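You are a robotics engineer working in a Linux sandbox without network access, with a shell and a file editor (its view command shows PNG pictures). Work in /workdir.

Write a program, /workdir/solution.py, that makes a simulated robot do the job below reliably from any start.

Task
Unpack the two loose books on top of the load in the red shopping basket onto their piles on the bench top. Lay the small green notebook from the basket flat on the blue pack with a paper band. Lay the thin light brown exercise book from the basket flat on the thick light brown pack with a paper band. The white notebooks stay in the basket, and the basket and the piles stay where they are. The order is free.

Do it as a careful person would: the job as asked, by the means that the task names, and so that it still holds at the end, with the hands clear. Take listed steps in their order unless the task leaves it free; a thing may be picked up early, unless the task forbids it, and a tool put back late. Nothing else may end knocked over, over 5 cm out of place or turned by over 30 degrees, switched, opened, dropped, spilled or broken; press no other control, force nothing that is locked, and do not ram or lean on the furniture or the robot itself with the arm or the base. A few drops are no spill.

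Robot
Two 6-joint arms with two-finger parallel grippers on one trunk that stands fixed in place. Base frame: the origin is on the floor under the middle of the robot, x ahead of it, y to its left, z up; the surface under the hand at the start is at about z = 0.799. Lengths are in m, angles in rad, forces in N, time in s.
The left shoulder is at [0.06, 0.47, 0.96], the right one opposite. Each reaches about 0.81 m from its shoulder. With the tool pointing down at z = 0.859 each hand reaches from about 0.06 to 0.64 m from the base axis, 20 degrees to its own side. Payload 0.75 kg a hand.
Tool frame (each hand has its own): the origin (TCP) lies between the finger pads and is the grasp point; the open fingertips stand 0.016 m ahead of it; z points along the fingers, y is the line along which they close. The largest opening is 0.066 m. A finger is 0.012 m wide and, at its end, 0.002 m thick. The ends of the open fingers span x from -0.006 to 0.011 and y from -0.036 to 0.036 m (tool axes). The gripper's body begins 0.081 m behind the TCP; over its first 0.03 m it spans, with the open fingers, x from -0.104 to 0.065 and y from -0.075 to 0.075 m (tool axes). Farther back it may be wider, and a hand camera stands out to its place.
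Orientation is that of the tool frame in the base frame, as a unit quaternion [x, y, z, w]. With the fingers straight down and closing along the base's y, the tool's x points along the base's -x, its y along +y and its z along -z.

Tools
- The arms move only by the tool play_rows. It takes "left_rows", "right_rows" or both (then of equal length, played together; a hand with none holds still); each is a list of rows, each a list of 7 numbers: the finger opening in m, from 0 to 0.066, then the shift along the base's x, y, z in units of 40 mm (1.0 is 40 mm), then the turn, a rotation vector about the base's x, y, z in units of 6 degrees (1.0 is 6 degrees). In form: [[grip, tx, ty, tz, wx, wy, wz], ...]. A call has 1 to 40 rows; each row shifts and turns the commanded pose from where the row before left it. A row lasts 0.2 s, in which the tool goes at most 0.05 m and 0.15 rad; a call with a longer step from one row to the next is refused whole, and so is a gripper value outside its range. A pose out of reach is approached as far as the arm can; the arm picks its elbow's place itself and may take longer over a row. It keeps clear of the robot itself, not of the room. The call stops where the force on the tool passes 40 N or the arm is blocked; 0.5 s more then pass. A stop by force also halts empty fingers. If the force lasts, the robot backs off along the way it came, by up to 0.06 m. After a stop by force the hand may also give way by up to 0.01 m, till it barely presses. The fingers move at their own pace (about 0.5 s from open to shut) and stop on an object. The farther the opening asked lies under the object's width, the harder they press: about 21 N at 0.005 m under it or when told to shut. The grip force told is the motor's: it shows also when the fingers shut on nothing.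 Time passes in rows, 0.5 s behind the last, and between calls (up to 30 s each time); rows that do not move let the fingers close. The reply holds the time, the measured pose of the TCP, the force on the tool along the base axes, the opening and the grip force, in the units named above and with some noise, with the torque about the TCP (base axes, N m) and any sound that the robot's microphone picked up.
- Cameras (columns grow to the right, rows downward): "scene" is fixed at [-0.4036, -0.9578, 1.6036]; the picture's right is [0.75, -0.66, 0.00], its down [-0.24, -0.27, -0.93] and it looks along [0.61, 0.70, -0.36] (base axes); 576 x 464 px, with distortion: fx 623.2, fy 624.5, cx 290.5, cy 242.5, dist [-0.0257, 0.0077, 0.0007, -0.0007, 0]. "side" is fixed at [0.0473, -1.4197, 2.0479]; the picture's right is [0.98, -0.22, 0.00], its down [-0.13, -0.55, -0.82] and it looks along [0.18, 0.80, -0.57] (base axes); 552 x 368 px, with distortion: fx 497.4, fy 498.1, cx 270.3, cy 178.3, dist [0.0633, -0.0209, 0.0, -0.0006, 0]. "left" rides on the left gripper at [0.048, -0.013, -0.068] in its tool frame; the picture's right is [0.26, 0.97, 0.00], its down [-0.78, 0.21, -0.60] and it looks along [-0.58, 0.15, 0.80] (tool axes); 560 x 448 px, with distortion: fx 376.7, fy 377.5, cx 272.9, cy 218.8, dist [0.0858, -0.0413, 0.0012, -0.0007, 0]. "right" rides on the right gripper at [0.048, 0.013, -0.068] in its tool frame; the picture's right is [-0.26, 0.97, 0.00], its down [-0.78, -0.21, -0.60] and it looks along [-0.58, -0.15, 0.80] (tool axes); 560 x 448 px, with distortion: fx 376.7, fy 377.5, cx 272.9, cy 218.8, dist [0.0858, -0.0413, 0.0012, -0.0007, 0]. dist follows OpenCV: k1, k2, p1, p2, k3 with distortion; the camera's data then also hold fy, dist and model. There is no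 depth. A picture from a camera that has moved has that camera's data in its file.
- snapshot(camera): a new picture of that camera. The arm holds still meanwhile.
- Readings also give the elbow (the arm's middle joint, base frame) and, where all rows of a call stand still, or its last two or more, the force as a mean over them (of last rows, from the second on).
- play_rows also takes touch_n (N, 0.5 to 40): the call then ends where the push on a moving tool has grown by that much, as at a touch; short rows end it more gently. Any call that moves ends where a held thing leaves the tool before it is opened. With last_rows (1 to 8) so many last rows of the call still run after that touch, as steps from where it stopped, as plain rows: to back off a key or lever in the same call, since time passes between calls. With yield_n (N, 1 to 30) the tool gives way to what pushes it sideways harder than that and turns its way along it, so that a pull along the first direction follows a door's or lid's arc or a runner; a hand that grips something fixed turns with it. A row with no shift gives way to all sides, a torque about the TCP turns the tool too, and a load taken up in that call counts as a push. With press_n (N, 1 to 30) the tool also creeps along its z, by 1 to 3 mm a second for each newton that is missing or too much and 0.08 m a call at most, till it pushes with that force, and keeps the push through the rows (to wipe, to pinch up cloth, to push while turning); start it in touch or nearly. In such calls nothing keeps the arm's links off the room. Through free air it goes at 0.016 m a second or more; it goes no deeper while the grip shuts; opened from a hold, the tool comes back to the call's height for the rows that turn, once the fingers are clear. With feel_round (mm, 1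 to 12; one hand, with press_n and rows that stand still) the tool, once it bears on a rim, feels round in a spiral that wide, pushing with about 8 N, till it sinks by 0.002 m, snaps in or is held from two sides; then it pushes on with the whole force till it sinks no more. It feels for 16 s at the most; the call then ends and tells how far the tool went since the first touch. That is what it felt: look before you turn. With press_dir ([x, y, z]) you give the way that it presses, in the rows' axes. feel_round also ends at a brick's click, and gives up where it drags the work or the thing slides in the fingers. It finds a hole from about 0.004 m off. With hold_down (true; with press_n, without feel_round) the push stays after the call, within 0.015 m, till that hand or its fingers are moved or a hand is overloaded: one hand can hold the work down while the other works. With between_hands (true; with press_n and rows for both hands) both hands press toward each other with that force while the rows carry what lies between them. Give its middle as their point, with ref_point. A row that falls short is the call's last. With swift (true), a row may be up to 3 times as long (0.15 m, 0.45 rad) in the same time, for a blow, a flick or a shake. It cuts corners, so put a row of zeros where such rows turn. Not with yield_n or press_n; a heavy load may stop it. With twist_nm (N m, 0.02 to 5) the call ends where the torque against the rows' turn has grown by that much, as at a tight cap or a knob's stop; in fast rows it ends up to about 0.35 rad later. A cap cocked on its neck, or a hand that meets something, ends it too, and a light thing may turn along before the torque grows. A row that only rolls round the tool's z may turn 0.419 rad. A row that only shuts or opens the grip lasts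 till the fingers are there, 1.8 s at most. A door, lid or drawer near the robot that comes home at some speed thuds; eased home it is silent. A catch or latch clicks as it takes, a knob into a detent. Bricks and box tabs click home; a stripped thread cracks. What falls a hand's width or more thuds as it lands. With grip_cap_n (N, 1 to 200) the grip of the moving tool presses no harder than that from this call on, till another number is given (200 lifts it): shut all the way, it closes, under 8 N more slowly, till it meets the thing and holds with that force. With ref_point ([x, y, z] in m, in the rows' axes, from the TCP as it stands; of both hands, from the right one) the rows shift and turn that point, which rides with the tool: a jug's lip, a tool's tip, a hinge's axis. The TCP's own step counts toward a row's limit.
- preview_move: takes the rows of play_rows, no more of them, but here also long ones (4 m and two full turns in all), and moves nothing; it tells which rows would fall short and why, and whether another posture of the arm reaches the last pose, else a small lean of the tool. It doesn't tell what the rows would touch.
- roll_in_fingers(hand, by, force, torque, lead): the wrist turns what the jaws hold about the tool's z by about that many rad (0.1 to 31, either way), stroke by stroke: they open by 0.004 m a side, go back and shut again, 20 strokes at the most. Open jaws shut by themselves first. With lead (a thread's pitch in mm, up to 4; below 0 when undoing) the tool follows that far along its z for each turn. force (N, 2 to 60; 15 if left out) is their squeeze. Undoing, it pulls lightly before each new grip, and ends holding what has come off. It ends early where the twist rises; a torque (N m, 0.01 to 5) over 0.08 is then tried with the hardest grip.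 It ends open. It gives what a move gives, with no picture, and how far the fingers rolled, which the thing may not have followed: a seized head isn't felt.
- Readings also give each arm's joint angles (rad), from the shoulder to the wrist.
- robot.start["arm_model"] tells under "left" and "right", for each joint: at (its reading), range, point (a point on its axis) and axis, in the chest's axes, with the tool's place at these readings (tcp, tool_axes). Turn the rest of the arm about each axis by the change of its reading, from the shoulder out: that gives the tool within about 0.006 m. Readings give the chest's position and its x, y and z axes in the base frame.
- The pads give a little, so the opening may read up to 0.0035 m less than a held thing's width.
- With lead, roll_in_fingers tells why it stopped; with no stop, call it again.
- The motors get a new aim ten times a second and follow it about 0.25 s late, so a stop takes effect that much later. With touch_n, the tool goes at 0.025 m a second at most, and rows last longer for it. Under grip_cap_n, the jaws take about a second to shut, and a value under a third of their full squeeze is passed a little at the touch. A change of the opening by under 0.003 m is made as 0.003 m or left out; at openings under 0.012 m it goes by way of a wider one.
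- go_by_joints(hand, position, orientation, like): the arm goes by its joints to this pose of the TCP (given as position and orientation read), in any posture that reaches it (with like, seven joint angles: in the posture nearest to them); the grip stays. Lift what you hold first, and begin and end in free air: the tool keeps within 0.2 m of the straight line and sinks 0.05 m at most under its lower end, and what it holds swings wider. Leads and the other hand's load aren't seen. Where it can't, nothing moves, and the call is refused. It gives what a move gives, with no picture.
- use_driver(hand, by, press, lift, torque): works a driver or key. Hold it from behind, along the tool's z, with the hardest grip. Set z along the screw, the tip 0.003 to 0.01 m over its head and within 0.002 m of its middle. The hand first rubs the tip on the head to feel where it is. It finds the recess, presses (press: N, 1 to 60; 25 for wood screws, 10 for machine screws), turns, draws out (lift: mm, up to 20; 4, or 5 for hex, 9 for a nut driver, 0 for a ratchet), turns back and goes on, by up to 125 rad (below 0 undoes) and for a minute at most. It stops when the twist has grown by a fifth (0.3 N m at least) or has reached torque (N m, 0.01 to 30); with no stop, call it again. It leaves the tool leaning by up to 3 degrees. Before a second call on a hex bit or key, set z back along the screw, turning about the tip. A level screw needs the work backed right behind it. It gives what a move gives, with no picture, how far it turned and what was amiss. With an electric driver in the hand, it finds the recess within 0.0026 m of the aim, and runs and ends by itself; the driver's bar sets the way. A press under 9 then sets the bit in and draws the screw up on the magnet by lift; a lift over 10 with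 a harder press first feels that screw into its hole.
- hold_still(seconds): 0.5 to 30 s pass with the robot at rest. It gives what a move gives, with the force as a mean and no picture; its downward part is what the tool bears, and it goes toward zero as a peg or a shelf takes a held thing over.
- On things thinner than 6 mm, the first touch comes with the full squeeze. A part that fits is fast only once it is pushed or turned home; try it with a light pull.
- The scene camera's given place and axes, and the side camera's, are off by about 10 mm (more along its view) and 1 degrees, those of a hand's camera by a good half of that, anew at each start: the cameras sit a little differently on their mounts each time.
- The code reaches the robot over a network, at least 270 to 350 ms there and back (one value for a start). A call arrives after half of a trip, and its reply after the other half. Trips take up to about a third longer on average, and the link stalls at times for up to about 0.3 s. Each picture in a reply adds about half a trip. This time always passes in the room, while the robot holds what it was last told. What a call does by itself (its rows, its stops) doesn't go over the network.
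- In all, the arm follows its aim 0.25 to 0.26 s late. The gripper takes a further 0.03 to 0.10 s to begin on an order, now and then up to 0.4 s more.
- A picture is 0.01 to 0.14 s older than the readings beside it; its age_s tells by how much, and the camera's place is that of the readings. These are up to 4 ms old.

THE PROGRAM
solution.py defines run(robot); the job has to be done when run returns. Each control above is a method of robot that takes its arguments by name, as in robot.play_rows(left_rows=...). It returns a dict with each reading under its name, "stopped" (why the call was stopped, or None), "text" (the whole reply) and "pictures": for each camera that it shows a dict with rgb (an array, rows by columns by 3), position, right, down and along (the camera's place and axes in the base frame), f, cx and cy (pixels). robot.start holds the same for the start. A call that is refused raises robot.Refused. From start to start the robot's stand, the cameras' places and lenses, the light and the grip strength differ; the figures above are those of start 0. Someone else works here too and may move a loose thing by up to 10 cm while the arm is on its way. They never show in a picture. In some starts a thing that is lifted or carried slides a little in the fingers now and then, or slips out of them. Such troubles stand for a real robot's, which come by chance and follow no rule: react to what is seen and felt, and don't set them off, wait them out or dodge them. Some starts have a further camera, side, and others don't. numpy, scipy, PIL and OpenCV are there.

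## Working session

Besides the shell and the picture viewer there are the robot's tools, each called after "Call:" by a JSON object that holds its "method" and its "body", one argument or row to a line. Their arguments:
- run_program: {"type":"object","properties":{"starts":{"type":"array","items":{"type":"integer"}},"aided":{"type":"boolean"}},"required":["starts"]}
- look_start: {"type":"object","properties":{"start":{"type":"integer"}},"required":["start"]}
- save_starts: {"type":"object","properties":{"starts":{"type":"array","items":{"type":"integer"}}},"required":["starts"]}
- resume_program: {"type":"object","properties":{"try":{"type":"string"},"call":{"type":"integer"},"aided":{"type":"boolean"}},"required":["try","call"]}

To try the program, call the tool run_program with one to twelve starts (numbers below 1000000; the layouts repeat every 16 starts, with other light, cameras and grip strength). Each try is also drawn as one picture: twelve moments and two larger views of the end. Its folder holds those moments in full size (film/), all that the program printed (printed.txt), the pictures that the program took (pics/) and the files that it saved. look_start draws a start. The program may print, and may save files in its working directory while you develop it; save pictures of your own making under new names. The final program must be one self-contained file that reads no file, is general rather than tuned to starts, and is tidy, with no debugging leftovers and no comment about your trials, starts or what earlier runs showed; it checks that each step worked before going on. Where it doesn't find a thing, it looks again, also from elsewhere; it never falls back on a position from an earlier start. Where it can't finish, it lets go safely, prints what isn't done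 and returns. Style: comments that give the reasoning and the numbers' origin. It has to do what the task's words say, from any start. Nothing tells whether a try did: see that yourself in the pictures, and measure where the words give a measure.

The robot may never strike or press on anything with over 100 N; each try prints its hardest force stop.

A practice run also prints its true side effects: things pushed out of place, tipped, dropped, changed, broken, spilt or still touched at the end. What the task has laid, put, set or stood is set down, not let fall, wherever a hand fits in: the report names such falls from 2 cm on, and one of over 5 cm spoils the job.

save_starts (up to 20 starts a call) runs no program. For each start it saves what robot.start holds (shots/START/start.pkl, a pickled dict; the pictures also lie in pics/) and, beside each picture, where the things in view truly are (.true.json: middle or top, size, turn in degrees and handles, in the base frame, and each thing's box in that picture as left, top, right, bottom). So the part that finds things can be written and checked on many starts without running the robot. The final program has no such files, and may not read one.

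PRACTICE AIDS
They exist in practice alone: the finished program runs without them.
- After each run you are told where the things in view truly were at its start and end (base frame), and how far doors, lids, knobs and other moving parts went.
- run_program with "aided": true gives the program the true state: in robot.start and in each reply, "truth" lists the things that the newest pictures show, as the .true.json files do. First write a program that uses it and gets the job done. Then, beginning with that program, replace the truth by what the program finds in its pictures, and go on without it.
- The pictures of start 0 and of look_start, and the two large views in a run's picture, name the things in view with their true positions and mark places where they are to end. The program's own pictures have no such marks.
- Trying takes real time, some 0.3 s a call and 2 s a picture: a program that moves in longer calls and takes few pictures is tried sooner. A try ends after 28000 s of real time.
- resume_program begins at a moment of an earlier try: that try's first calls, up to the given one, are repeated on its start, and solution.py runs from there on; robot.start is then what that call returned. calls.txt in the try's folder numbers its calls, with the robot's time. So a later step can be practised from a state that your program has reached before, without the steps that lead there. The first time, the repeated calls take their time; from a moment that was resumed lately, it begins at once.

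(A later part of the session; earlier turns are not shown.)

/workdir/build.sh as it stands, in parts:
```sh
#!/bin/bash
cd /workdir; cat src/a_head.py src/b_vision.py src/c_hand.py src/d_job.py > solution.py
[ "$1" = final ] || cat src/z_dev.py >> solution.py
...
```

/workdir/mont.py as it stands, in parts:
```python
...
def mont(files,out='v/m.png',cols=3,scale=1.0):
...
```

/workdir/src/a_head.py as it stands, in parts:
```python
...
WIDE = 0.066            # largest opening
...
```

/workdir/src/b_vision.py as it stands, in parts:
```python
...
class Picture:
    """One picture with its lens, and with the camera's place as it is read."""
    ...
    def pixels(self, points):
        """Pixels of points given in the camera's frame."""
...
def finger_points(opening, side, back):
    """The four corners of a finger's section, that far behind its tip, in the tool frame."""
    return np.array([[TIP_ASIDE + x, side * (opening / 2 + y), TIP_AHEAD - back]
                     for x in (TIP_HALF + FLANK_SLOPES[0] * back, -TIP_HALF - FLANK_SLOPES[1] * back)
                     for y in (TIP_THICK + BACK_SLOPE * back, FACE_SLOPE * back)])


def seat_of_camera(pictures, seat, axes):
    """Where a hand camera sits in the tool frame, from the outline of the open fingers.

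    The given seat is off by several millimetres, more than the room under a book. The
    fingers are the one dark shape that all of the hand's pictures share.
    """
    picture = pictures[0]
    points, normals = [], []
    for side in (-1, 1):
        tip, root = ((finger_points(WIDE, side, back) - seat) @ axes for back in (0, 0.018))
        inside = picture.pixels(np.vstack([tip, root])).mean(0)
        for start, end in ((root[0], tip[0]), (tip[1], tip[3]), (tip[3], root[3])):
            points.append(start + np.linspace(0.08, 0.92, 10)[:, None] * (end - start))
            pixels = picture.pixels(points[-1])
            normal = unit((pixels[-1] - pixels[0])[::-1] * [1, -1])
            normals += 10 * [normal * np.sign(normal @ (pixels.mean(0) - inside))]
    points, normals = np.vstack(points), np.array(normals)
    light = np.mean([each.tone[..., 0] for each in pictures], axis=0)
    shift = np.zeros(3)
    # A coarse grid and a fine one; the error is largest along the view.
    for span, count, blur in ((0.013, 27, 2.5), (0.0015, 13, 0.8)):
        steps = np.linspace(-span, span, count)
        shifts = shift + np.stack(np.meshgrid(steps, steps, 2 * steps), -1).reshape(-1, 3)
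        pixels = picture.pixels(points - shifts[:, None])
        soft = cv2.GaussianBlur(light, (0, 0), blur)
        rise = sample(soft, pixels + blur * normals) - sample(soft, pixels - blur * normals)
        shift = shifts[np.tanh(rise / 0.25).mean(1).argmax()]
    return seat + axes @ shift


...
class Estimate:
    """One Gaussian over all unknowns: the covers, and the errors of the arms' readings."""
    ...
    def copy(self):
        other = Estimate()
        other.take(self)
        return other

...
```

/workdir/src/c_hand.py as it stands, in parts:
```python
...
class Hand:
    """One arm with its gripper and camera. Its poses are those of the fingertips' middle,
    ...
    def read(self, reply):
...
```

```bash
cd /workdir && cat src/c_hand.py && cat src/d_job.py && cat src/z_dev.py
```

```text
# ---------------------------------------------------------------- arms

class Trouble(Exception):
    """A step did not work."""


# Rough joint angles that pick one of an arm's postures. With the forearm rolled a quarter
# turn the wrist swings the level tool sideways: outwards from an arm that reaches in to the
# middle (AHEAD), or inwards from an arm that stands out to its side (INWARD).
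AHEAD = np.array([1.1, 0.0, 0, 1.5, 1.57, -1.1, 0.0])
INWARD = np.array([-0.4, 0.2, 0, 1.9, 1.3, 1.7, -0.6])


class Hand:
    """One arm with its gripper and camera. Its poses are those of the fingertips' middle,
    corrected by the estimated errors of the readings."""

    def __init__(self, robot, name, estimate):
        self.robot, self.name, self.estimate = robot, name, estimate
        self.inward = 1 if name == "right" else -1      # sign of y towards the middle
        self.model = robot.start["arm_model"][name]
        self.chest = np.array(robot.start["chest position"])
        self.grip = WIDE
        # The errors are mostly offsets of the joints, largest in the wrist. What is left is
        # a shift (base axes) and a turn (tool axes).
        spread = [0.3 * DEG] * 3 + [1.7 * DEG] * 3 + [0.003] * 3 + [0.6 * DEG] * 3
        estimate.add(name, np.zeros(12), np.diag(np.square(spread)))
        self.joints = np.array(robot.start[name + "_joint angles"])
        self.read(robot.start)
        first = Picture(robot.start["pictures"][name])
        self.given_seat = self.read_axes.T @ (first.place - self.read_place)
        self.camera_axes = self.read_axes.T @ first.axes
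        self.seat = self.given_seat
        self.finger_pictures = [first]

    def read(self, reply):
        joints = np.array(reply[self.name + "_joint angles"])
        # Play and sag change as the arm moves: about 1.3 mm and 0.2 degrees over one radian.
        wander = np.sqrt(np.linalg.norm(joints - self.joints))
        self.estimate.loosen(self.name, wander * np.repeat([0, 0, 0.0013, 0.2 * DEG], 3))
        self.joints = joints
        self.read_place = np.array(reply[self.name + "_position"])
        self.read_axes = Rotation.from_quat(reply[self.name + "_orientation"]).as_matrix()
        self.opening = reply[self.name + "_opening"]
        self.jacobian = self.forward(joints)[2]
        if reply.get("stopped"):
            raise Trouble("the %s arm was stopped: %s" % (self.name, reply["stopped"]))

    # Kinematics

    def forward(self, joints):
        """Place and axes of the TCP at these joint angles, and the Jacobian."""
        axes, shift, hinges = np.eye(3), self.chest, []
        for i in MOVING:
            point, axis = np.array(self.model["point"][i]), unit(np.array(self.model["axis"][i]))
            hinges.append((shift + axes @ point, axes @ axis))
            swing = turn(axis * (joints[i] - self.model["at"][i]))
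            shift, axes = shift + axes @ (point - swing @ point), axes @ swing
        place = shift + axes @ self.model["tcp"]
        jacobian = np.array([[*np.cross(axis, place - point), *axis] for point, axis in hinges]).T
        tool = Rotation.from_matrix(np.transpose(self.model["tool_axes"])).as_matrix()
        return place, axes @ tool, jacobian

    def inverse(self, tip, axes, like):
        """Joint readings that truly give this pose, or None if it is not well within reach."""
        errors = self.estimate[self.name]
        place, axes = tip - axes @ TIP - errors[6:9], axes @ turn(-errors[9:])
        joints = np.array(like, float)
        for _ in range(60):
            here, facing, jacobian = self.forward(joints)
            miss = np.append(place - here, turn_between(facing, axes))
            if np.abs(miss).max() < 2e-4:
                break
            step = np.linalg.solve(jacobian.T @ jacobian + 1e-4 * np.eye(6), jacobian.T @ miss)
            joints[MOVING] += step / max(1, np.abs(step).max() / 0.3)
        else:
            return None
        joints[MOVING] -= errors[:6]
        low, high = np.transpose(self.model["range"])
        # An elbow straighter than 0.3 rad counts as stretched, and sags badly.
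        room = np.minimum(joints - low, high - joints)[MOVING].min()
        return joints if room > 0.04 and joints[3] > 0.3 else None

    def tcp(self, errors):
        """True place and axes of the TCP, given the errors of the readings."""
        twist = self.jacobian @ errors[:6]
        return (self.read_place + twist[:3] + errors[6:9],
                turn(twist[3:]) @ self.read_axes @ turn(errors[9:]))

    @property
    def axes(self):
        return self.tcp(self.estimate[self.name])[1]

    @property
    def tip(self):
        place, axes = self.tcp(self.estimate[self.name])
        return place + axes @ TIP

    def level(self, yaw, pitch=0.0, roll=0.0):
        """Tool axes pointing along yaw and down by pitch. Without roll one finger lies over
        the other, and the camera is on the upper side of the grip."""
        ahead = np.cos(pitch) * heading(yaw) - np.sin(pitch) * UP
        aside = self.inward * heading(yaw + np.pi / 2)
        return turn(self.inward * roll * ahead) @ np.column_stack(
            [aside, np.cross(ahead, aside), ahead])

    # Motion

    def play(self, steps):
        """Plays (opening, shift, turn) steps in the rows' units of 40 mm and 6 degrees."""
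        rows = [[float(x) for x in (grip, *shift / 0.04, *spin / (6 * DEG))]
                for grip, shift, spin in steps]
        for first in range(0, len(rows), 40):
            reply = self.robot.play_rows(**{self.name + "_rows": rows[first:first + 40]})
            self.read(reply)
            if "approached as far as the arm can" in reply["text"]:
                raise Trouble("the %s arm fell short" % self.name)

    def shift(self, shift, spin=(0, 0, 0), pace=0.02):
        """A straight move from the commanded pose, by pace metres a row."""
        shift, spin = np.asarray(shift, float), np.asarray(spin, float)
        count = int(max(np.linalg.norm(shift) / pace, np.linalg.norm(spin) / 0.1)) + 1
        self.play(count * [(self.grip, shift / count, spin / count)])

        self.grip = opening
        self.play(2 * [(opening, np.zeros(3), np.zeros(3))])

    def move(self, tip, axes=None, pace=0.02):
        """A straight move. It starts from the readings, so it also takes out the sag."""
        spin = np.zeros(3) if axes is None else turn_between(self.axes, axes)
        lever = self.axes @ TIP
        self.shift(tip - self.tip + lever - turn(spin) @ lever, spin, pace)

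    def settle(self, tip, axes=None, within=0.002, tries=5, pace=0.02):
        """Repeats a move till the joints' friction no longer holds the tool off its goal."""
        for _ in range(tries):
            self.move(tip, axes, pace)
            if (np.abs(tip - self.tip) < within).all():
                return True
        return False

    def swing(self, joints):
        """Goes to joint angles along a straight line in joint space."""
        place, axes, _ = self.forward(joints)
        try:
            self.read(self.robot.go_by_joints(
                hand=self.name, position=place.tolist(), like=np.asarray(joints).tolist(),
                orientation=Rotation.from_matrix(axes).as_quat().tolist()))
        except self.robot.Refused:
            # Long swings are refused for bulging too far; their halves bulge less.
            if np.abs(joints - self.joints).max() < 0.2:
                raise Trouble("the %s arm finds no way" % self.name)
            self.swing((joints + self.joints) / 2)
            self.swing(joints)

    def go(self, tip, axes, like=None):
        joints = self.inverse(tip, axes, self.joints if like is None else like)
        if joints is None:
            raise Trouble("a pose is out of the %s arm's reach" % self.name)
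        self.swing(joints)

    # Seeing

    def viewpoint(self, target, axes, distance):
        """The tip's place from which the target shows between and above the open fingers."""
        sight = axes @ self.camera_axes @ unit(np.array([-0.03 * self.inward, -0.1, 1]))
        return target - distance * sight + axes @ (TIP - self.seat)

    def snapshot(self):
        picture = Picture(self.robot.snapshot(camera=self.name)["pictures"][self.name])
        # The picture carries the newest reading of the pose.
        self.read_axes = picture.axes @ self.camera_axes.T
        self.read_place = picture.place - self.read_axes @ self.given_seat
        if self.grip == WIDE and len(self.finger_pictures) < 4:
            self.finger_pictures.append(picture)
            self.seat = seat_of_camera(self.finger_pictures, self.given_seat, self.camera_axes)
        for side in (-1, 1):
            points = np.vstack([finger_points(self.opening, side, back) for back in (0, 0.07)])
            picture.hide((points - self.seat) @ self.camera_axes)
        return picture

    def camera(self, errors):
        place, axes = self.tcp(errors)
        return place + axes @ self.seat, axes @ self.camera_axes

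    def seen(self, errors, numbers):
        """A cover's corners in the camera's frame."""
        place, axes = self.camera(errors)
        return (Cover(numbers).corners() - place) @ axes

    def fit(self, estimate, thing, picture, edges=(0, 1, 2, 3)):
        """Refines the estimate by the cover's edges in this picture.

        Returns None if the cover is not where the estimate has it.
        """
        names = (self.name, thing.name)

        def misses(lines):
            """Distances in pixels from the ends of the lines to the cover's edges."""
            def function(errors, numbers):
                corners = self.seen(errors, numbers)
                planes = np.cross(corners, np.roll(corners, -1, axis=0))
                planes *= picture.lens[0, 0] / np.linalg.norm(planes[:, :2], axis=1)[:, None]
                return np.concatenate([ends @ planes[k] for k, ends in lines.items()])
            return function

        best = estimate
        for last in (False, False, True):
            corners = self.seen(best[self.name], best[thing.name])
            likeness = picture.likeness(thing, corners)
            lines, lost = {}, 0
            for k in edges:
                pixels = picture.edge_pixels(corners[k], corners[(k + 1) % 4])
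                if len(pixels) < 8:
                    continue
                _, slope = best.slope(names, misses({k: picture.rays(pixels[[0, -1]])}))
                doubt = np.sqrt(np.diag(slope @ best.covariance @ slope.T).max())
                ends, support = picture.find_edge(pixels, int(min(8 + 3 * doubt, 35)), likeness)
                due = sample(picture.clear, pixels).sum()
                if ends is not None and support > 0.3 * due:
                    lines[k] = ends
                elif due >= 15:
                    lost += 1
            if len(lines) < 2 or (last and lost):
                return None
            best, misfit = estimate.updated(names, misses(lines))
        self.last_fit = (lines, misfit)
        return best if misfit < 40 else None

    def track(self, thing, edges=(0, 1, 2, 3)):
        """Takes a picture; tells whether the thing is still in place, and refines that place."""
        fitted = self.fit(self.estimate, thing, self.snapshot(), edges)
        if fitted:
            self.estimate.take(fitted)
        return fitted is not None

    def spot(self, thing, picture):
        """Searches a picture for the thing. Returns whether it was measured, and the likeliest
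        place for another look if it was not."""
        known = thing.name in self.estimate
        size = self.estimate[thing.name][6:] if known else np.array([thing.length, thing.width])
        guesses = candidates(picture, *self.camera(self.estimate[self.name]), thing, *size)
        for numbers in guesses:
            if thing.length < 1.1 * thing.width:
                numbers[5] = wrap(numbers[5], np.pi / 2)
            trial = self.estimate.copy()
            if not known:
                # Sizes vary mostly by a common factor.
                trial.add(thing.name, numbers, block_diag(
                    np.zeros((6, 6)),
                    thing.doubt ** 2 * (np.outer(size, size) + 0.2 * np.diag(size ** 2))))
            trial.loosen(thing.name, [0.05, 0.05, 0.05, 0.2 * DEG, 0.2 * DEG, 0.2, 0, 0], numbers)
            fitted = self.fit(trial, thing, picture)
            if fitted:
                self.estimate.take(fitted)
                return True, None
        return False, guesses[0][:3] if guesses else None


def state(h,tag=''): print(tag,h.name,(h.tip*1000).round(1),'z axis',h.axes[:,2].round(3),'roll',round(h.axes[2,0]/DEG,1),'open',h.opening,'q',h.joints.round(2))
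def run(robot):
    est=Estimate(); R=Hand(robot,'right',est); L=Hand(robot,'left',est)
    aim=np.array([.5,0,1.18])
    for h,book,depth,gap in ((R,NOTEBOOK,.027,.005),(L,EXERCISE,.021,.0035)):
        s=h.inward
        h.go(np.array([.33,-s*.42,1.25]),h.level(s*50*DEG,20*DEG),INWARD); state(h)
        h.go(np.array([.30,-s*.25,1.29]),h.level(s*10*DEG,10*DEG),AHEAD); state(h)
        ax=h.level(s*42*DEG,32*DEG); h.go(h.viewpoint(aim,ax,.33),ax,AHEAD)
        print(h.spot(book,h.snapshot()),h.seat*1000)
        c=Cover(est[book.name]); aim=c.middle
        ax=h.level(c.yaw+s*33*DEG,25*DEG); h.go(h.viewpoint(c.point(-.03),ax,.23),ax,AHEAD)
        h.track(book); c=Cover(est[book.name])
        yaw=c.yaw+s*5*DEG
        h.go(c.point(-c.length/2-.05,-s*.03,.04),h.level(yaw+s*8*DEG)); h.track(book); c=Cover(est[book.name]); print(h.seat*1000)
        h.settle(c.point(-c.length/2-.03,-s*.004,.012),h.level(yaw),within=.004); state(h,'pre'); h.track(book); c=Cover(est[book.name])
        h.grip=book.thick+.018
        up=-book.thick-gap+h.grip/2
        for d in (-.02,-.008,.008,depth):
            t=c.point(-c.length/2+d,0,up); h.settle(t,h.level(yaw),within=np.array([.002,.004,.0015]),pace=.008,tries=3); print('err',(h.tip-t)*1000)
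        h.snapshot(); print(truth(robot,book))
        h.set_grip(0); state(h,'shut'); h.snapshot(); print(truth(robot,book))
        h.shift([0,0,.02],pace=.006); state(h,'up'); h.snapshot(); print(truth(robot,book))
        h.shift([0,0,.04],pace=.01); state(h,'up'); h.snapshot(); print(truth(robot,book)); robot.snapshot(camera='scene')
        h.go(np.array([.28,-s*.25,1.26]),h.level(s*10*DEG),AHEAD); state(h); h.snapshot(); print(truth(robot,book))
        h.go(np.array([.36,-s*.50,1.24]),h.level(s*60*DEG),INWARD); state(h); h.snapshot(); print(truth(robot,book)); robot.snapshot(camera='scene')
        print('errors',est[h.name][:6]/DEG,est[h.name][6:9]*1000,est[h.name][9:]/DEG)
    robot.hold_still(seconds=5); R.snapshot(); print(truth(robot,NOTEBOOK))


# ================= development wrapper (not part of the final program)
import pickle as _pk, sys as _sys, traceback as _tb
_run = run
class _Logged:
    def __init__(s, robot):
        s._r = robot; s.start = robot.start; s.Refused = robot.Refused; s.log = [('start', {}, robot.start)]
    def __getattr__(s, name):
        def call(**kw):
            try: r = getattr(s._r, name)(**kw)
            except s.Refused as e:
                s.log.append((name, kw, {'refused': str(e)})); print('   #%d refused %s' % (len(s.log) - 1, e)); raise
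            s.log.append((name, kw, r))
            for k in r:
                if k not in _KNOWN and not k.startswith(('left_', 'right_')) and 'joints allow' not in k: print('   #%d %s: %s' % (len(s.log) - 1, k, r[k]))
            if r.get('stopped'): print('   #%d STOP %s' % (len(s.log) - 1, r['stopped']))
            return r
        return call
_KNOWN = {'stopped', 'text', 't', 'chest position', 'chest axes', 'truth', 'pictures'}
_NAMES = {'green notebook': 'small plain notebook', 'exercise book': 'exercise book', 'blue pack': 'small notebook pack of six', 'brown pack': 'exercise book pack of six'}
def truth(robot, thing):
    for _, _, r in reversed(robot.log[-1:]):
        T = r.get('truth') or []
        if isinstance(T, dict): T = T['things']
        for t in T:
            if t['name'] == _NAMES[thing.name]: return 'TRUE %s top %.0f yaw %s tilt %s size %s' % ((np.array(t['centre']) * 1000).round(), t['foot_top_z'][1] * 1000, t['yaw'] + 90, t['tilt'], t['size'][1])
    return ''
_fit = Hand.fit
FITS = []
def _fit2(s, estimate, thing, picture, *a, **k):
    s.last_fit = ({}, -1)
    r = _fit(s, estimate, thing, picture, *a, **k); e = r or estimate; x = e[thing.name]
    print('   #%d fit %s %s %s e%s chi %.0f' % (len(s.robot.log) - 1, s.name[0], thing.name[:5], 'ok' if r else 'FAIL', ''.join(map(str, s.last_fit[0])), s.last_fit[1]),
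          (x[:3] * 1000).round(), (x[3:6] / DEG).round(1), (x[6:] * 1000).round(1), truth(s.robot, thing))
    FITS.append((len(s.robot.log) - 1, picture, s.seen(e[s.name], x), s.last_fit[0], bool(r)))
    return r
Hand.fit = _fit2
def run(robot):
    np.set_printoptions(precision=3, suppress=True, linewidth=200)
    L = _Logged(robot); so = _sys.stdout; _sys.stdout = open('out.txt', 'w')
    try: _run(L)
    except Exception: _tb.print_exc(file=_sys.stdout); print('CRASH', file=so)
    finally:
        _sys.stdout.close(); _sys.stdout = so
        for _, _, r in L.log:
            for p in r.get('pictures', {}).values(): p['rgb'] = cv2.imencode('.png', np.asarray(p['rgb'], np.uint8))[1]
        _pk.dump(L.log, open('log.pkl', 'wb'))
```

```bash
cd /workdir && cat mont.py kin.py tools_truth.py; ls runs; ls runs/006_start8 runs/006_start8/pics; cat shots/0/pics/*scene*.true.json | head -80
```

```text
import sys
from PIL import Image, ImageDraw
def mont(files,out='v/m.png',cols=3,scale=1.0):
    ims=[Image.open(f).convert('RGB') if isinstance(f,str) else Image.fromarray(f) for f in files]
    w=max(i.size[0] for i in ims); h=max(i.size[1] for i in ims); cols=min(cols,len(ims))
    M=Image.new('RGB',(w*cols,h*((len(ims)+cols-1)//cols)))
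    for i,im in enumerate(ims):
        M.paste(im,((i%cols)*w,(i//cols)*h))
        if isinstance(files[i],str): ImageDraw.Draw(M).text(((i%cols)*w+3,(i//cols)*h+3),files[i][-32:],fill=(255,255,0))
    if scale!=1: M=M.resize((int(M.size[0]*scale),int(M.size[1]*scale)),Image.LANCZOS)
    M.save(out)
if __name__=='__main__':
    mont(sys.argv[3:],cols=int(sys.argv[1]),scale=float(sys.argv[2]))
import numpy as np, pickle
from scipy.spatial.transform import Rotation as Rot
from scipy.optimize import least_squares
S=pickle.load(open('/workdir/shots/0/start.pkl','rb'))
def fk(hand,q,S=S):
    m=S['arm_model'][hand]; R=np.eye(3); t=np.zeros(3)
    for a,p,ax,qq in zip(m['at'],m['point'],m['axis'],q):
        ax=np.array(ax); n=np.linalg.norm(ax)
        if n<.5: continue
        r=Rot.from_rotvec(ax/n*(qq-a)).as_matrix(); p=np.array(p)
        t=t+R@(p-r@p); R=R@r
    return R@np.array(m['tcp'])+t+np.array(S['chest position']), R@np.array(m['tool_axes']).T
IDX=[0,1,3,4,5,6]
def ik(hand,p,R,q0):
    def f(x):
        q=np.zeros(7); q[IDX]=x; pp,RR=fk(hand,q)
        return np.r_[pp-p,0.2*Rot.from_matrix(RR@R.T).as_rotvec()]
    r=least_squares(f,np.array(q0)[IDX]); q=np.zeros(7); q[IDX]=r.x
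    return q,np.linalg.norm(r.fun)
def level(hand,yaw,pitch=0,up=True):
    yaw,pitch=np.radians([yaw,pitch])
    z=np.array([np.cos(yaw)*np.cos(pitch),np.sin(yaw)*np.cos(pitch),-np.sin(pitch)])
    x=np.array([-np.sin(yaw),np.cos(yaw),0])*(1 if (hand=='right')==up else -1)
    return np.c_[x,np.cross(z,x),z]
if __name__=='__main__':
    np.set_printoptions(precision=2,suppress=True)
    for up in (True,False):
      q=[1.2,0.3,0,1.0,1.5,-1.2,0 if up else 3]
      print('cam up',up)
      for p,yaw,pit in [((.30,-.02,1.21),0,0),((.36,-.02,1.19),0,0),((.45,.025,1.19),-7,0),((.45,.025,1.22),-7,0),((.45,.0,1.22),10,0),((.36,-.2,1.23),20,0),((.36,-.4,1.2),30,0),((.38,-.5,1.1),50,0),((.40,-.5,1.0),70,0),((.41,-.43,.95),90,0),((.5,-.41,.95),95,0),((.5,-.41,.95),95,10),((.41,-.43,.95),90,15),((.32,-.334,.95),0,0)]:
        q,e=ik('right',np.array(p),level('right',yaw,pit,up),q); print(p,yaw,pit,q,round(e,4))
    q=[1.2,0.3,0,1.0,1.5,-1.2,0]
    print('left')
    for p,yaw,pit in [((.30,-.02,1.21),0,0),((.39,-.02,1.19),0,0),((.49,.0,1.19),4,0),((.49,.0,1.22),4,10),((.49,.0,1.22),-15,10),((.36,.2,1.23),-10,0),((.30,.4,1.2),-10,0),((.3,.4,1.1),-10,0),((.3,.4,1.0),0,0),((.3,.296,.93),0,0),((.3,.296,.93),0,15),((.22,.296,.95),0,0),((.41,.38,.93),-90,0)]:
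        q,e=ik('left',np.array(p),level('left',yaw,pit,True),q); print(p,yaw,pit,q,round(e,4))
import json,glob,pickle,sys
for s in range(16):
    T={}
    for f in glob.glob(f'shots/{s}/pics/*.true.json'):
        for t in json.load(open(f))['things']:
            T[(t['name'],tuple(t['centre']))]=t
    print('start',s)
    for k in sorted(T):
        t=T[k]
        if 'size' in t: print('   ',t['name'],t['centre'],t['size'],t['yaw'],t['tilt'],t['foot_top_z'])
        elif 'front handle' in t['name']: print('   ',t['name'],t['centre'],t['axis'],t['pivot'],t['now'])
002_start0
003_start0
004_start0
004_start2
004_start3
004_start8
005_start8
006_start0
006_start8
runs/006_start8:
calls.txt
film
film.png
log.pkl
out.txt
pics
printed.txt
solution.py

runs/006_start8/pics:
000_left.json
000_left.png
000_right.json
000_right.png
000_scene.json
000_scene.png
000_side.json
000_side.png
005_right.json
005_right.png
007_right.json
007_right.png
010_right.json
010_right.png
014_right.json
014_right.png
022_right.json
022_right.png
024_right.json
024_right.png
027_right.json
027_right.png
029_right.json
029_right.png
030_scene.json
030_scene.png
032_right.json
032_right.png
037_right.json
037_right.png
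038_scene.json
038_scene.png
043_left.json
043_left.png
045_left.json
045_left.png
048_left.json
048_left.png
052_left.json
052_left.png
060_left.json
060_left.png
063_left.json
063_left.png
065_left.json
065_left.png
067_left.json
067_left.png
068_scene.json
068_scene.png
070_left.json
070_left.png
075_left.json
075_left.png
076_scene.json
076_scene.png
079_right.json
079_right.png
{"time_s": 0.0, "things": [{"name": "small plain notebook", "centre": [0.442, -0.024, 1.189], "size": [0.15, 0.21, 0.01], "yaw": -90.0, "tilt": 0, "foot_top_z": [1.184, 1.195], "box": [234, 191, 353, 233]}, {"name": "small notebook pack of six", "centre": [0.411, -0.334, 0.924], "size": [0.15, 0.21, 0.04], "yaw": 0.0, "tilt": 0, "foot_top_z": [0.904, 0.944], "box": [323, 341, 457, 432]}, {"name": "exercise book", "centre": [0.462, -0.023, 1.182], "size": [0.174, 0.179, 0.005], "yaw": -90.0, "tilt": 0, "foot_top_z": [1.179, 1.185], "box": [290, 209, 358, 232]}, {"name": "exercise book pack of six", "centre": [0.41, 0.296, 0.899], "size": [0.15, 0.21, 0.04], "yaw": -90.0, "tilt": 0, "foot_top_z": [0.879, 0.919], "box": [155, 263, 252, 317]}, {"name": "notebook pack of five", "centre": [0.431, -0.334, 0.887], "size": [0.176, 0.25, 0.035], "yaw": -90.0, "tilt": 0, "foot_top_z": [0.869, 0.904], "box": [318, 348, 468, 452]}, {"name": "bench basket pull handle", "centre": [0.53, 0.264, 1.025], "handles": [[0.53, 0.274, 0.974]], "moves": "turns", "axis": [1.0, 0.0, 0.0], "pivot": [0.53, 0.244, 1.132], "now": -0.0, "shut_open": [0.0, 140.0], "box": [211, 224, 245, 263]}, {"name": "bench basket rear handle", "centre": [0.531, -0.199, 1.161], "handles": [[0.531, -0.261, 1.161]], "moves": "turns", "axis": [-1.0, 0.0, 0.0], "pivot": [0.53, -0.048, 1.161], "now": -0.0, "shut_open": [0.0, 92.0], "box": [267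, 230, 417, 260]}, {"name": "notebook pack of five", "centre": [0.431, -0.334, 0.852], "size": [0.176, 0.25, 0.035], "yaw": -90.0, "tilt": 0, "foot_top_z": [0.834, 0.869], "box": [317, 397, 467, 467]}, {"name": "notebook pack of four", "centre": [0.43, 0.316, 0.859], "size": [0.176, 0.25, 0.04], "yaw": 0.0, "tilt": 0, "foot_top_z": [0.839, 0.879], "box": [154, 286, 233, 330]}, {"name": "notebook pack of four", "centre": [0.43, 0.366, 0.819], "size": [0.176, 0.25, 0.04], "yaw": 0.0, "tilt": 0, "foot_top_z": [0.799, 0.839], "box": [145, 289, 217, 337]}, {"name": "bench basket front handle", "centre": [0.53, 0.163, 1.161], "handles": [[0.53, 0.225, 1.161]], "moves": "turns", "axis": [1.0, 0.0, 0.0], "pivot": [0.53, 0.012, 1.161], "now": -0.0, "shut_open": [0.0, 92.0], "box": [206, 179, 367, 232]}, {"name": "notebook pack of five", "centre": [0.431, -0.334, 0.817], "size": [0.176, 0.25, 0.035], "yaw": -90.0, "tilt": 0, "foot_top_z": [0.799, 0.834], "box": [316, 411, 464, 482]}, {"name": "bench basket rear left wheel", "centre": [0.383, -0.197, 0.83], "moves": "turns", "axis": [1.0, 0.0, 0.0], "pivot": [0.383, -0.197, 0.83], "now": -0.0, "shut_open": [0.0, 360.0], "box": [313, 386, 329, 407]}]}
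```

```bash
cd /workdir && python3 mont.py 2 1.0 start0/pics/000_scene.png start0/pics/000_side.png start0/pics/000_left.png start0/pics/000_right.png; cat runs/006_start8/out.txt | head -80; python3 -c "
import pickle
S=pickle.load(open('shots/0/start.pkl','rb'))
for k,v in S['arm_model']['left'].items(): print(k,v)
"
```

```text
 right [ 332.3 -421.8 1244.6] z axis [ 0.591  0.725 -0.354] roll 0.9 open 0.066 q [-0.64 -0.55  0.    1.87  1.21  1.62  0.26]
 right [ 300.4 -250.6 1285.5] z axis [ 0.969  0.17  -0.177] roll -0.3 open 0.066 q [ 1.39 -0.56  0.    1.87  1.84 -1.28 -0.34]
   #4 taken: 
   #4 fit r green ok e0123 chi 1 [ 554.   19. 1188.] [0.  0.  5.3] [209.8 150. ] TRUE [ 543.   12. 1181.] top 1187 yaw 4.0 tilt 0 size 0.21
(True, None) [ 45.784  17.263 -70.993]
   #6 taken: 
   #6 fit r green ok e0123 chi 1 [ 555.   10. 1188.] [0.  0.  4.3] [208.9 149.5] TRUE [ 543.   12. 1181.] top 1187 yaw 4.0 tilt 0 size 0.21
   #8 taken: 
   #8 fit r green ok e012 chi 1 [ 555.    8. 1187.] [-0.   0.   4.1] [209.3 149.8] TRUE [ 543.   12. 1181.] top 1187 yaw 4.0 tilt 0 size 0.21
[ 45.784  17.263 -70.993]
pre right [ 421.1   -4.8 1198.8] z axis [0.988 0.153 0.002] roll 0.3 open 0.066 q [ 1.24  0.33  0.    1.33  1.54 -1.04  0.11]
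   #11 taken: 
   #11 fit r green ok e012 chi 6 [ 555.    9. 1187.] [-0.   0.   4.3] [209.  149.5] TRUE [ 543.   12. 1181.] top 1187 yaw 4.0 tilt 0 size 0.21
err [-0.593  1.264  1.186]
err [ 0.353 -0.07  -1.433]
err [-0.232  0.509  0.061]
err [ 0.526 -0.319  0.178]
   #18 taken: 
TRUE [ 543.   12. 1181.] top 1187 yaw 4.0 tilt 0 size 0.21
shut right [ 478.2    3.3 1185.1] z axis [ 0.987  0.159 -0.002] roll 0.0 open 0.0096 q [ 1.13  0.44  0.    1.21  1.54 -0.93  0.1 ]
   #20 taken: 
TRUE [ 543.   12. 1183.] top 1189 yaw 4.0 tilt 1 size 0.21
up right [ 479.1    4.5 1200.1] z axis [ 0.987  0.158 -0.012] roll 0.0 open 0.0096 q [ 1.13  0.44  0.    1.15  1.6  -0.93  0.02]
   #22 taken: 
TRUE [ 544.   13. 1197.] top 1205 yaw 4.0 tilt 1 size 0.21
up right [ 479.4    6.8 1239.4] z axis [ 0.986  0.164 -0.017] roll 0.1 open 0.0096 q [ 1.13  0.45  0.    0.99  1.7  -0.94 -0.16]
   #24 taken: 
TRUE [ 544.   16. 1236.] top 1244 yaw 4.0 tilt 2 size 0.21
   #25 taken: 
 right [ 281.4 -243.9 1251.4] z axis [ 0.984  0.175 -0.028] roll -1.0 open 0.0096 q [ 1.52 -0.59  0.    2.11  1.63 -1.31 -0.06]
   #27 taken: 
TRUE [ 346. -235. 1249.] top 1259 yaw 5.0 tilt 2 size 0.21
   #28 refused it found no way there; nothing moved
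 right [ 361.2 -499.  1234.2] z axis [ 0.502  0.865 -0.007] roll 1.1 open 0.0096 q [-0.84 -0.21  0.    1.88  1.54  1.92 -0.08]
   #31 taken: 
TRUE [ 396. -435. 1232.] top 1241 yaw 55.0 tilt 2 size 0.21
   #32 taken: 
errors [ 0.008 -0.035 -0.042 -1.06  -2.096 -0.579] [1.196 1.578 0.56 ] [-0.073 -0.101 -0.209]
 left [ 333.   422.3 1245. ] z axis [ 0.593 -0.723 -0.355] roll 0.7 open 0.066 q [-0.64 -0.55  0.    1.87  1.21  1.62  0.26]
 left [ 300.6  248.5 1284.7] z axis [ 0.969 -0.171 -0.181] roll -0.4 open 0.066 q [ 1.4  -0.55  0.    1.86  1.85 -1.28 -0.34]
   #36 taken: 
   #36 fit l exerc ok e0123 chi 4 [ 561.   -1. 1179.] [ 0.  -0.   2.5] [182.6 181. ] TRUE [ 572.    9. 1174.] top 1177 yaw 4.0 tilt 0 size 0.188
(True, None) [ 50.749 -10.664 -64.458]
   #38 taken: 
   #38 fit l exerc ok e0123 chi 3 [ 570.    8. 1178.] [ 0.  -0.   3.9] [186.9 183.2] TRUE [ 572.    9. 1174.] top 1177 yaw 4.0 tilt 0 size 0.188
   #40 taken: 
   #40 fit l exerc ok e023 chi 16 [ 573.   11. 1174.] [ 0.1 -0.   4.6] [188.7 186.5] TRUE [ 572.    9. 1174.] top 1177 yaw 4.0 tilt 0 size 0.188
[ 57.82   -7.093 -78.737]
pre left [ 449.2    4.8 1188.1] z axis [ 1.    -0.017  0.006] roll 0.2 open 0.066 q [ 1.21  0.46  0.    1.18  1.52 -1.18  0.02]
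   #43 taken: 
   #43 fit l exerc ok e023 chi 2 [ 572.   11. 1175.] [ 0.1 -0.   4.4] [188.4 186. ] TRUE [ 572.    9. 1174.] top 1177 yaw 4.0 tilt 0 size 0.188
err [-1.859 -0.892  0.66 ]
err [-1.04   1.253 -1.297]
err [ 1.093 -0.561 -0.01 ]
err [-1.003 -1.498  2.443]
   #50 taken: 
TRUE [ 572.    9. 1174.] top 1177 yaw 4.0 tilt 0 size 0.188
shut left [ 502.4    7.3 1177.9] z axis [ 1.    -0.016  0.004] roll 0.3 open 0.0047 q [ 1.11  0.54  0.    1.09  1.52 -1.08  0.01]
   #52 taken: 
TRUE [ 575.   12. 1174.] top 1177 yaw 4.0 tilt 0 size 0.188
up left [ 503.7    6.9 1188.3] z axis [ 1.    -0.012 -0.007] roll -0.5 open 0.0047 q [ 1.11  0.54  0.    1.04  1.56 -1.08 -0.06]
   #54 taken: 
TRUE [ 576.   12. 1184.] top 1188 yaw 4.0 tilt 1 size 0.188
up left [ 504.     4.8 1229.4] z axis [ 1.    -0.02  -0.009] roll -0.3 open 0.0047 q [ 1.11  0.56  0.    0.87  1.65 -1.08 -0.24]
   #56 taken: 
TRUE [ 577.    9. 1225.] top 1230 yaw 4.0 tilt 1 size 0.188
   #57 taken: 
 left [ 280.3  244.1 1252.9] z axis [ 0.985 -0.171 -0.02 ] roll -0.9 open 0.0047 q [ 1.53 -0.59  0.    2.13  1.58 -1.35 -0.12]
   #59 taken: 
TRUE [ 351.  236. 1249.] top 1256 yaw -5.0 tilt 2 size 0.188
   #60 refused it found no way there; nothing moved
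 left [ 361.   499.8 1234.9] z axis [ 0.504 -0.864 -0.005] roll 1.1 open 0.0047 q [-0.85 -0.2   0.    1.89  1.53  1.91 -0.16]
   #63 taken: 
TRUE [ 399.  442. 1231.] top 1236 yaw -55.0 tilt 1 size 0.188
   #64 taken: 
errors [ 0.011 -0.134 -0.163  0.472 -0.287  2.705] [ 2.256 -2.332  2.05 ] [-0.436 -0.683 -0.606]
   #66 taken: 
TRUE [ 396. -435. 1232.] top 1241 yaw 55.0 tilt 2 size 0.21
at [0.00297, -0.3365, 0.0, 1.58738, -0.0014, 1.89962, 0.00279]
range [[-3.05433, 3.05433], [-1.81514, 1.22173], [0.0, 0.0], [0.03491, 3.10669], [-3.05433, 3.05433], [-1.8326, 2.19911], [-3.05433, 3.05433]]
point [[0.06, 0.47, -0.0481], [0.06, 0.47, 0.0], [0.06, 0.47, 0.0], [0.0171, 0.4701, 0.3028], [0.207, 0.4696, 0.3657], [0.3019, 0.4693, 0.3972], [0.301, 0.4694, 0.2925]]
axis [[0.0, 0.0, -1.0], [0.0029, 1.0, 0.0], [0.0, 0.0, 0.0], [0.0029, 1.0, 0.0], [-0.9492, 0.0027, -0.3146], [0.0024, 1.0, 0.0013], [0.0088, -0.0013, 1.0]]
slides [False, False, False, False, False, False, False]
tcp [0.3002, 0.4696, 0.1975]
tool_axes [[-1.0, -0.0011, 0.008], [-0.0011, 1.0, 0.0013], [-0.008, 0.0013, -1.0]]
```

View /workdir/v/m.png

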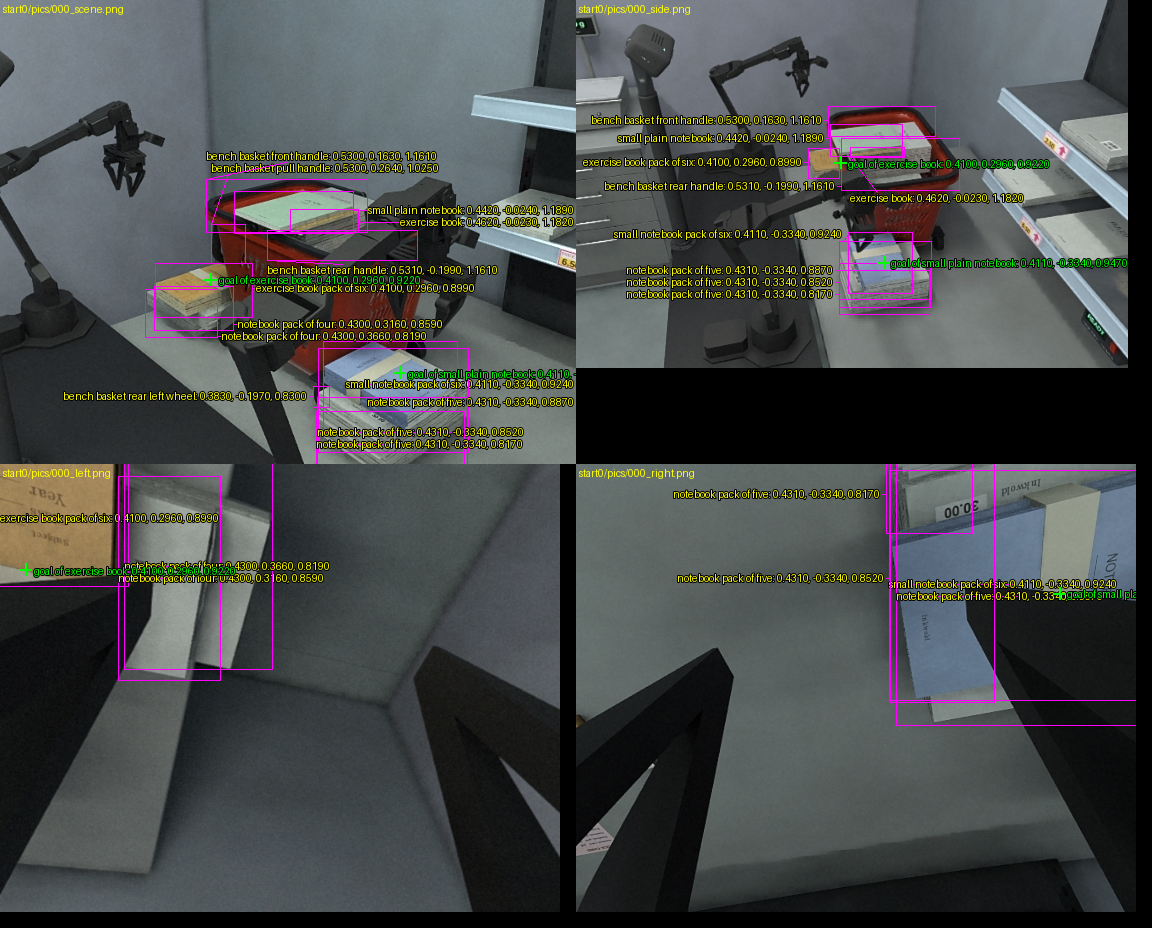

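View /workdir/runs/006_start8/film.png

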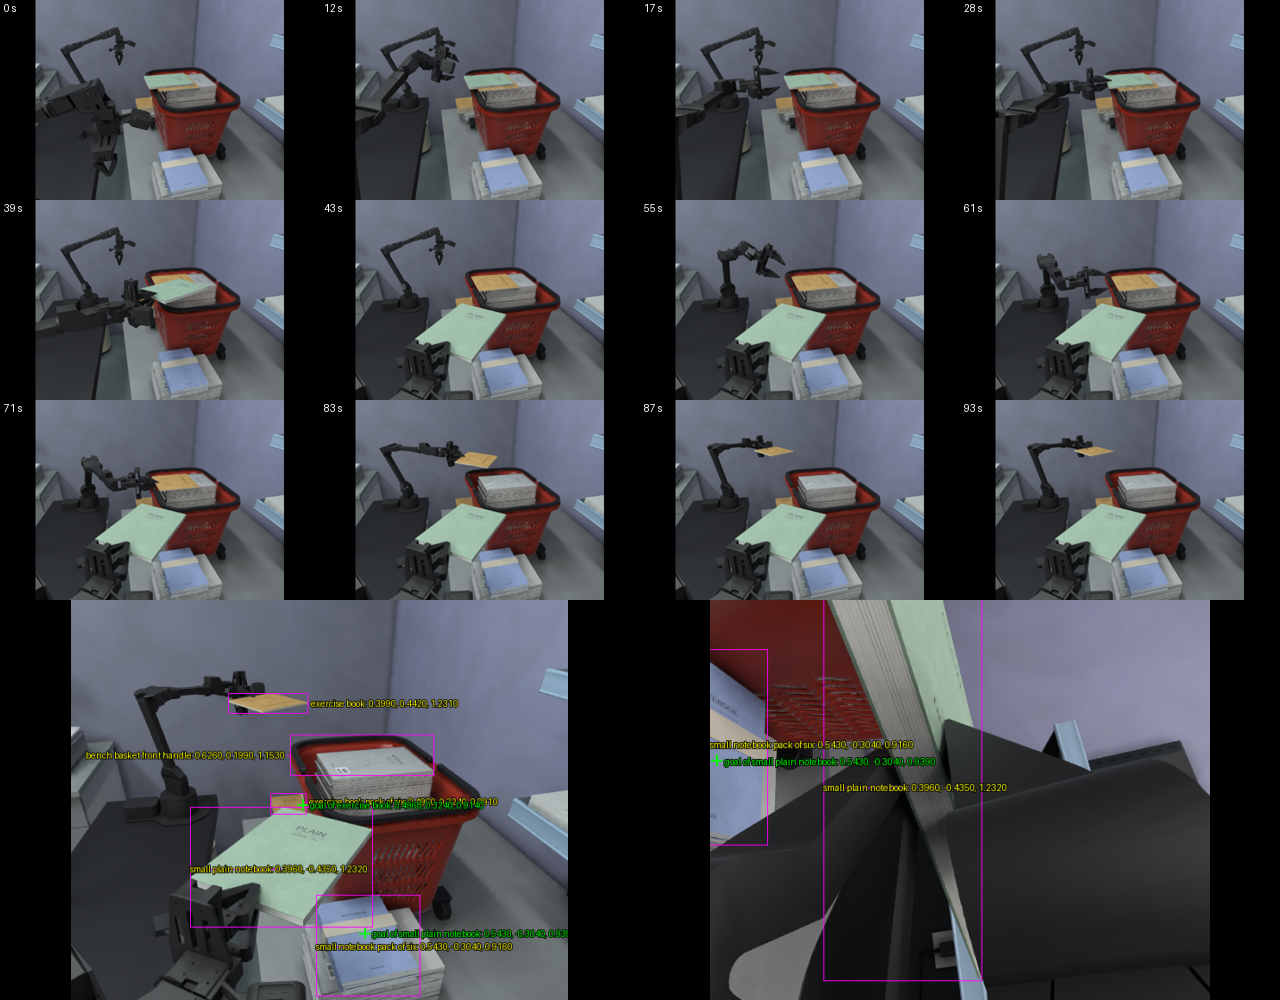

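```bash
cd /workdir && cat > lg.py <<'EOF'
import pickle, cv2, numpy as np
def load(run):
    L=pickle.load(open(f'runs/{run}/log.pkl','rb'))
    for _,_,r in L:
        for p in r.get('pictures',{}).values():
            a=np.asarray(p['rgb'])
            if a.ndim<3: p['rgb']=cv2.imdecode(a,1)
    return L
def lib():
    g={}
    exec(''.join(open('src/'+f).read() for f in ('a_head.py','b_vision.py','c_hand.py','d_job.py')),g)
    return g
EOF
cat > seat1.py <<'EOF'
from lg import *; from mont import mont
globals().update(lib())
L=load('006_start8')
ims=[r['pictures']['left']['rgb'] for _,_,r in L if 'left' in r.get('pictures',{})][:6]
mont([np.uint8(i) for i in ims],cols=3,scale=.75)
EOF
python3 seat1.py
```

```text
(no output)
```

View /workdir/v/m.png

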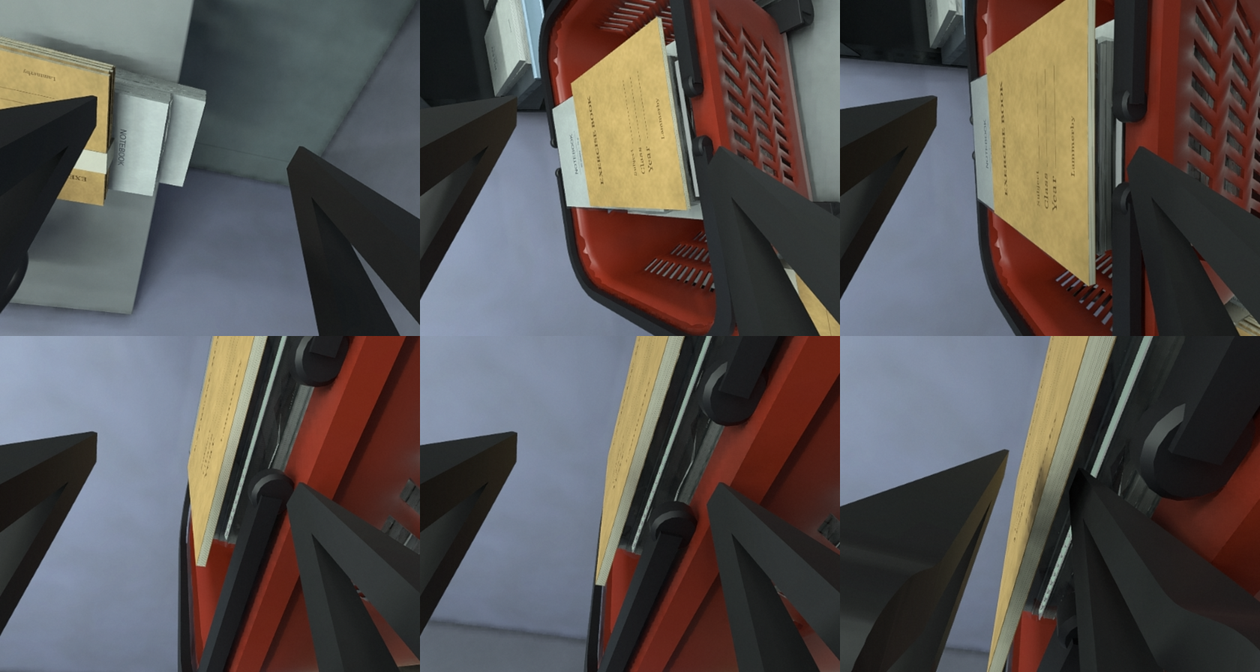

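```bash
cd /workdir && python3 - <<'EOF'
import re
s=open('src/b_vision.py').read()
s=s.replace("""    light = np.mean([each.tone[..., 0] for each in pictures], axis=0)
""","""    light = np.log(np.max([each.rgb.max(2) for each in pictures], axis=0) + 12)
""")
s=s.replace("""        shift = shifts[np.tanh(rise / 0.25).mean(1).argmax()]
""","""        unlikely = 0.01 * ((shifts / [0.004, 0.004, 0.009]) ** 2).sum(1)
        shift = shifts[(np.tanh(rise / 0.25).mean(1) - unlikely * (blur > 1)).argmax()]
""")
open('src/b_vision.py','w').write(s)
s=open('src/z_dev.py').read()
s=s.replace("'truth', 'pictures'}","'truth', 'pictures', 'taken'}")
open('src/z_dev.py','w').write(s)
EOF
cat > seat2.py <<'EOF'
from lg import *; from mont import mont
import time
globals().update(lib())
np.set_printoptions(precision=1,suppress=True,linewidth=200)
class Rb: pass
for run in ['004_start0','004_start2','004_start3','004_start8','006_start0','006_start8']:
    L=load(run); rb=Rb(); rb.start=L[0][2]
    if 'arm_model' not in rb.start: rb.start=pickle.load(open('shots/%s/start.pkl'%run.split('start')[1],'rb'))
    for n in ('left','right'):
        h=Hand(rb,n,Estimate())
        P=[Picture(r['pictures'][n]) for _,_,r in L if n in r.get('pictures',{})][:5]
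        t=time.time()
        print(run,n,*[h.camera_axes.T@(seat_of_camera(P[:k],h.given_seat,h.camera_axes)-h.given_seat)*1000 for k in range(1,len(P)+1)],round(time.time()-t,1))
EOF
python3 seat2.py
```

```text
004_start0 left [-4.  -1.2  5. ] [-4.  -1.2  5. ] [-4.  -1.2  5. ] [-4.  -1.2  5. ] [-4.  -1.2  5. ] 0.6
004_start0 right [ 1.  -0.5 -7.5] [ 1.3 -0.3 -7.5] [ 1.3 -0.3 -7.5] [ 1.3 -0.3 -7.5] [ 1.3 -0.3 -7.5] 0.5
004_start2 left [-5.3 -1.7  0.5] [-5.3 -1.7  0.5] [-5.3 -1.7  1. ] [-5.3 -1.7  1. ] [-5.3 -1.7  1. ] 0.5
004_start2 right [3.  3.3 6. ] [3.  3.3 6. ] [3.  3.3 6. ] [3.  3.3 6. ] [3.  3.3 6. ] 0.6
004_start3 left [ 2.3 -3.5  2.5] [ 2.3 -3.5  2.5] [ 2.3 -3.5  2.5] [ 2.3 -3.5  2.5] [ 2.3 -3.5  2.5] 0.6
004_start3 right [  6.8   4.  -20.5] [  6.8   4.2 -21. ] [  6.8   4.2 -21. ] [  6.8   4.2 -21. ] [  6.8   4.3 -21.5] 0.5
004_start8 left [ 2.3 -4.   1. ] [ 2.3 -4.   1. ] [ 2.3 -4.   1. ] [ 2.3 -4.   1. ] [ 2.3 -4.   1. ] 0.5
004_start8 right [ 4.8  2.3 -4. ] [ 4.8  2.3 -4. ] [ 4.8  2.3 -4. ] [ 4.8  2.3 -4. ] [ 4.8  2.3 -4. ] 0.6
006_start0 left [-4.  -1.2  5. ] 0.1
006_start0 right [ 1.  -0.5 -7.5] [ 1.3 -0.5 -7.5] [ 1.3 -0.2 -7.5] [ 1.3 -0.2 -7.5] [ 1.3 -0.2 -7.5] 0.5
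006_start8 left [ 2.3 -4.   1. ] [ 2.3 -4.   1. ] [ 2.3 -4.   1. ] [ 2.3 -4.   1. ] [ 2.3 -4.   1. ] 0.5
006_start8 right [ 4.8  2.3 -4. ] [ 4.8  2.3 -4. ] [ 4.8  2.3 -4. ] [ 4.8  2.3 -4. ] [ 4.8  2.3 -4. ] 0.5
```

```bash
cd /workdir && cat > seat3.py <<'EOF'
from lg import *; from mont import mont
globals().update(lib())
np.set_printoptions(precision=1,suppress=True,linewidth=200)
class Rb: pass
ims=[]
for s in range(16):
    rb=Rb(); rb.start=pickle.load(open(f'shots/{s}/start.pkl','rb'))
    o=[]
    for n in ('left','right'):
        h=Hand(rb,n,Estimate()); P=h.finger_pictures[0]
        seat=seat_of_camera([P],h.given_seat,h.camera_axes); o.append(h.camera_axes.T@(seat-h.given_seat)*1000)
        im=np.uint8(np.clip(P.rgb*1.6,0,255)).copy()
        for side in (-1,1):
            tip,root=(P.pixels((finger_points(WIDE,side,b)-seat)@h.camera_axes) for b in (0,.018))
            cv2.polylines(im,[np.int32([root[0],tip[0],tip[1],tip[3],root[3]])],False,(255,255,0),1)
        ims.append(im[90:330])
    print(s,*o)
mont(ims,cols=4,scale=.55)
EOF
python3 seat3.py
```

```text
0 [-4.  -1.2  5. ] [ 1.  -0.5 -7.5]
1 [2.  1.8 4.5] [-3.  2. -3.]
2 [-5.3 -1.7  0.5] [3.  3.3 6. ]
3 [ 2.3 -3.5  2.5] [  6.8   4.  -20.5]
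4 [-1.   3.8  2. ] [ 6.8  1.5 -2. ]
5 [4.5 1.2 5.5] [ -1.8   4.8 -12. ]
6 [ 2.3 -8.3 -3. ] [ 1.3 -0.7  7.5]
7 [2.8 1.5 4.5] [ 1.8  4.5 -4. ]
8 [ 2.3 -4.   1. ] [ 4.8  2.3 -4. ]
9 [-0.2 -0.8  2.5] [0.5 0.  3. ]
10 [-4.7 -1.  -2.5] [-4.5 -6.5 -1. ]
11 [3.3 2.3 3.5] [-1.2  1.5 13. ]
12 [3.5 2.2 7.5] [-1.  -5.  -7.5]
13 [ 0.  -2.5  2.5] [-1.  -2.2  4.5]
14 [-1.5  1.  -0.5] [  0.   -7.5 -12.5]
15 [  3.5  -0.2 -12. ] [2.5 3.3 7.5]
```

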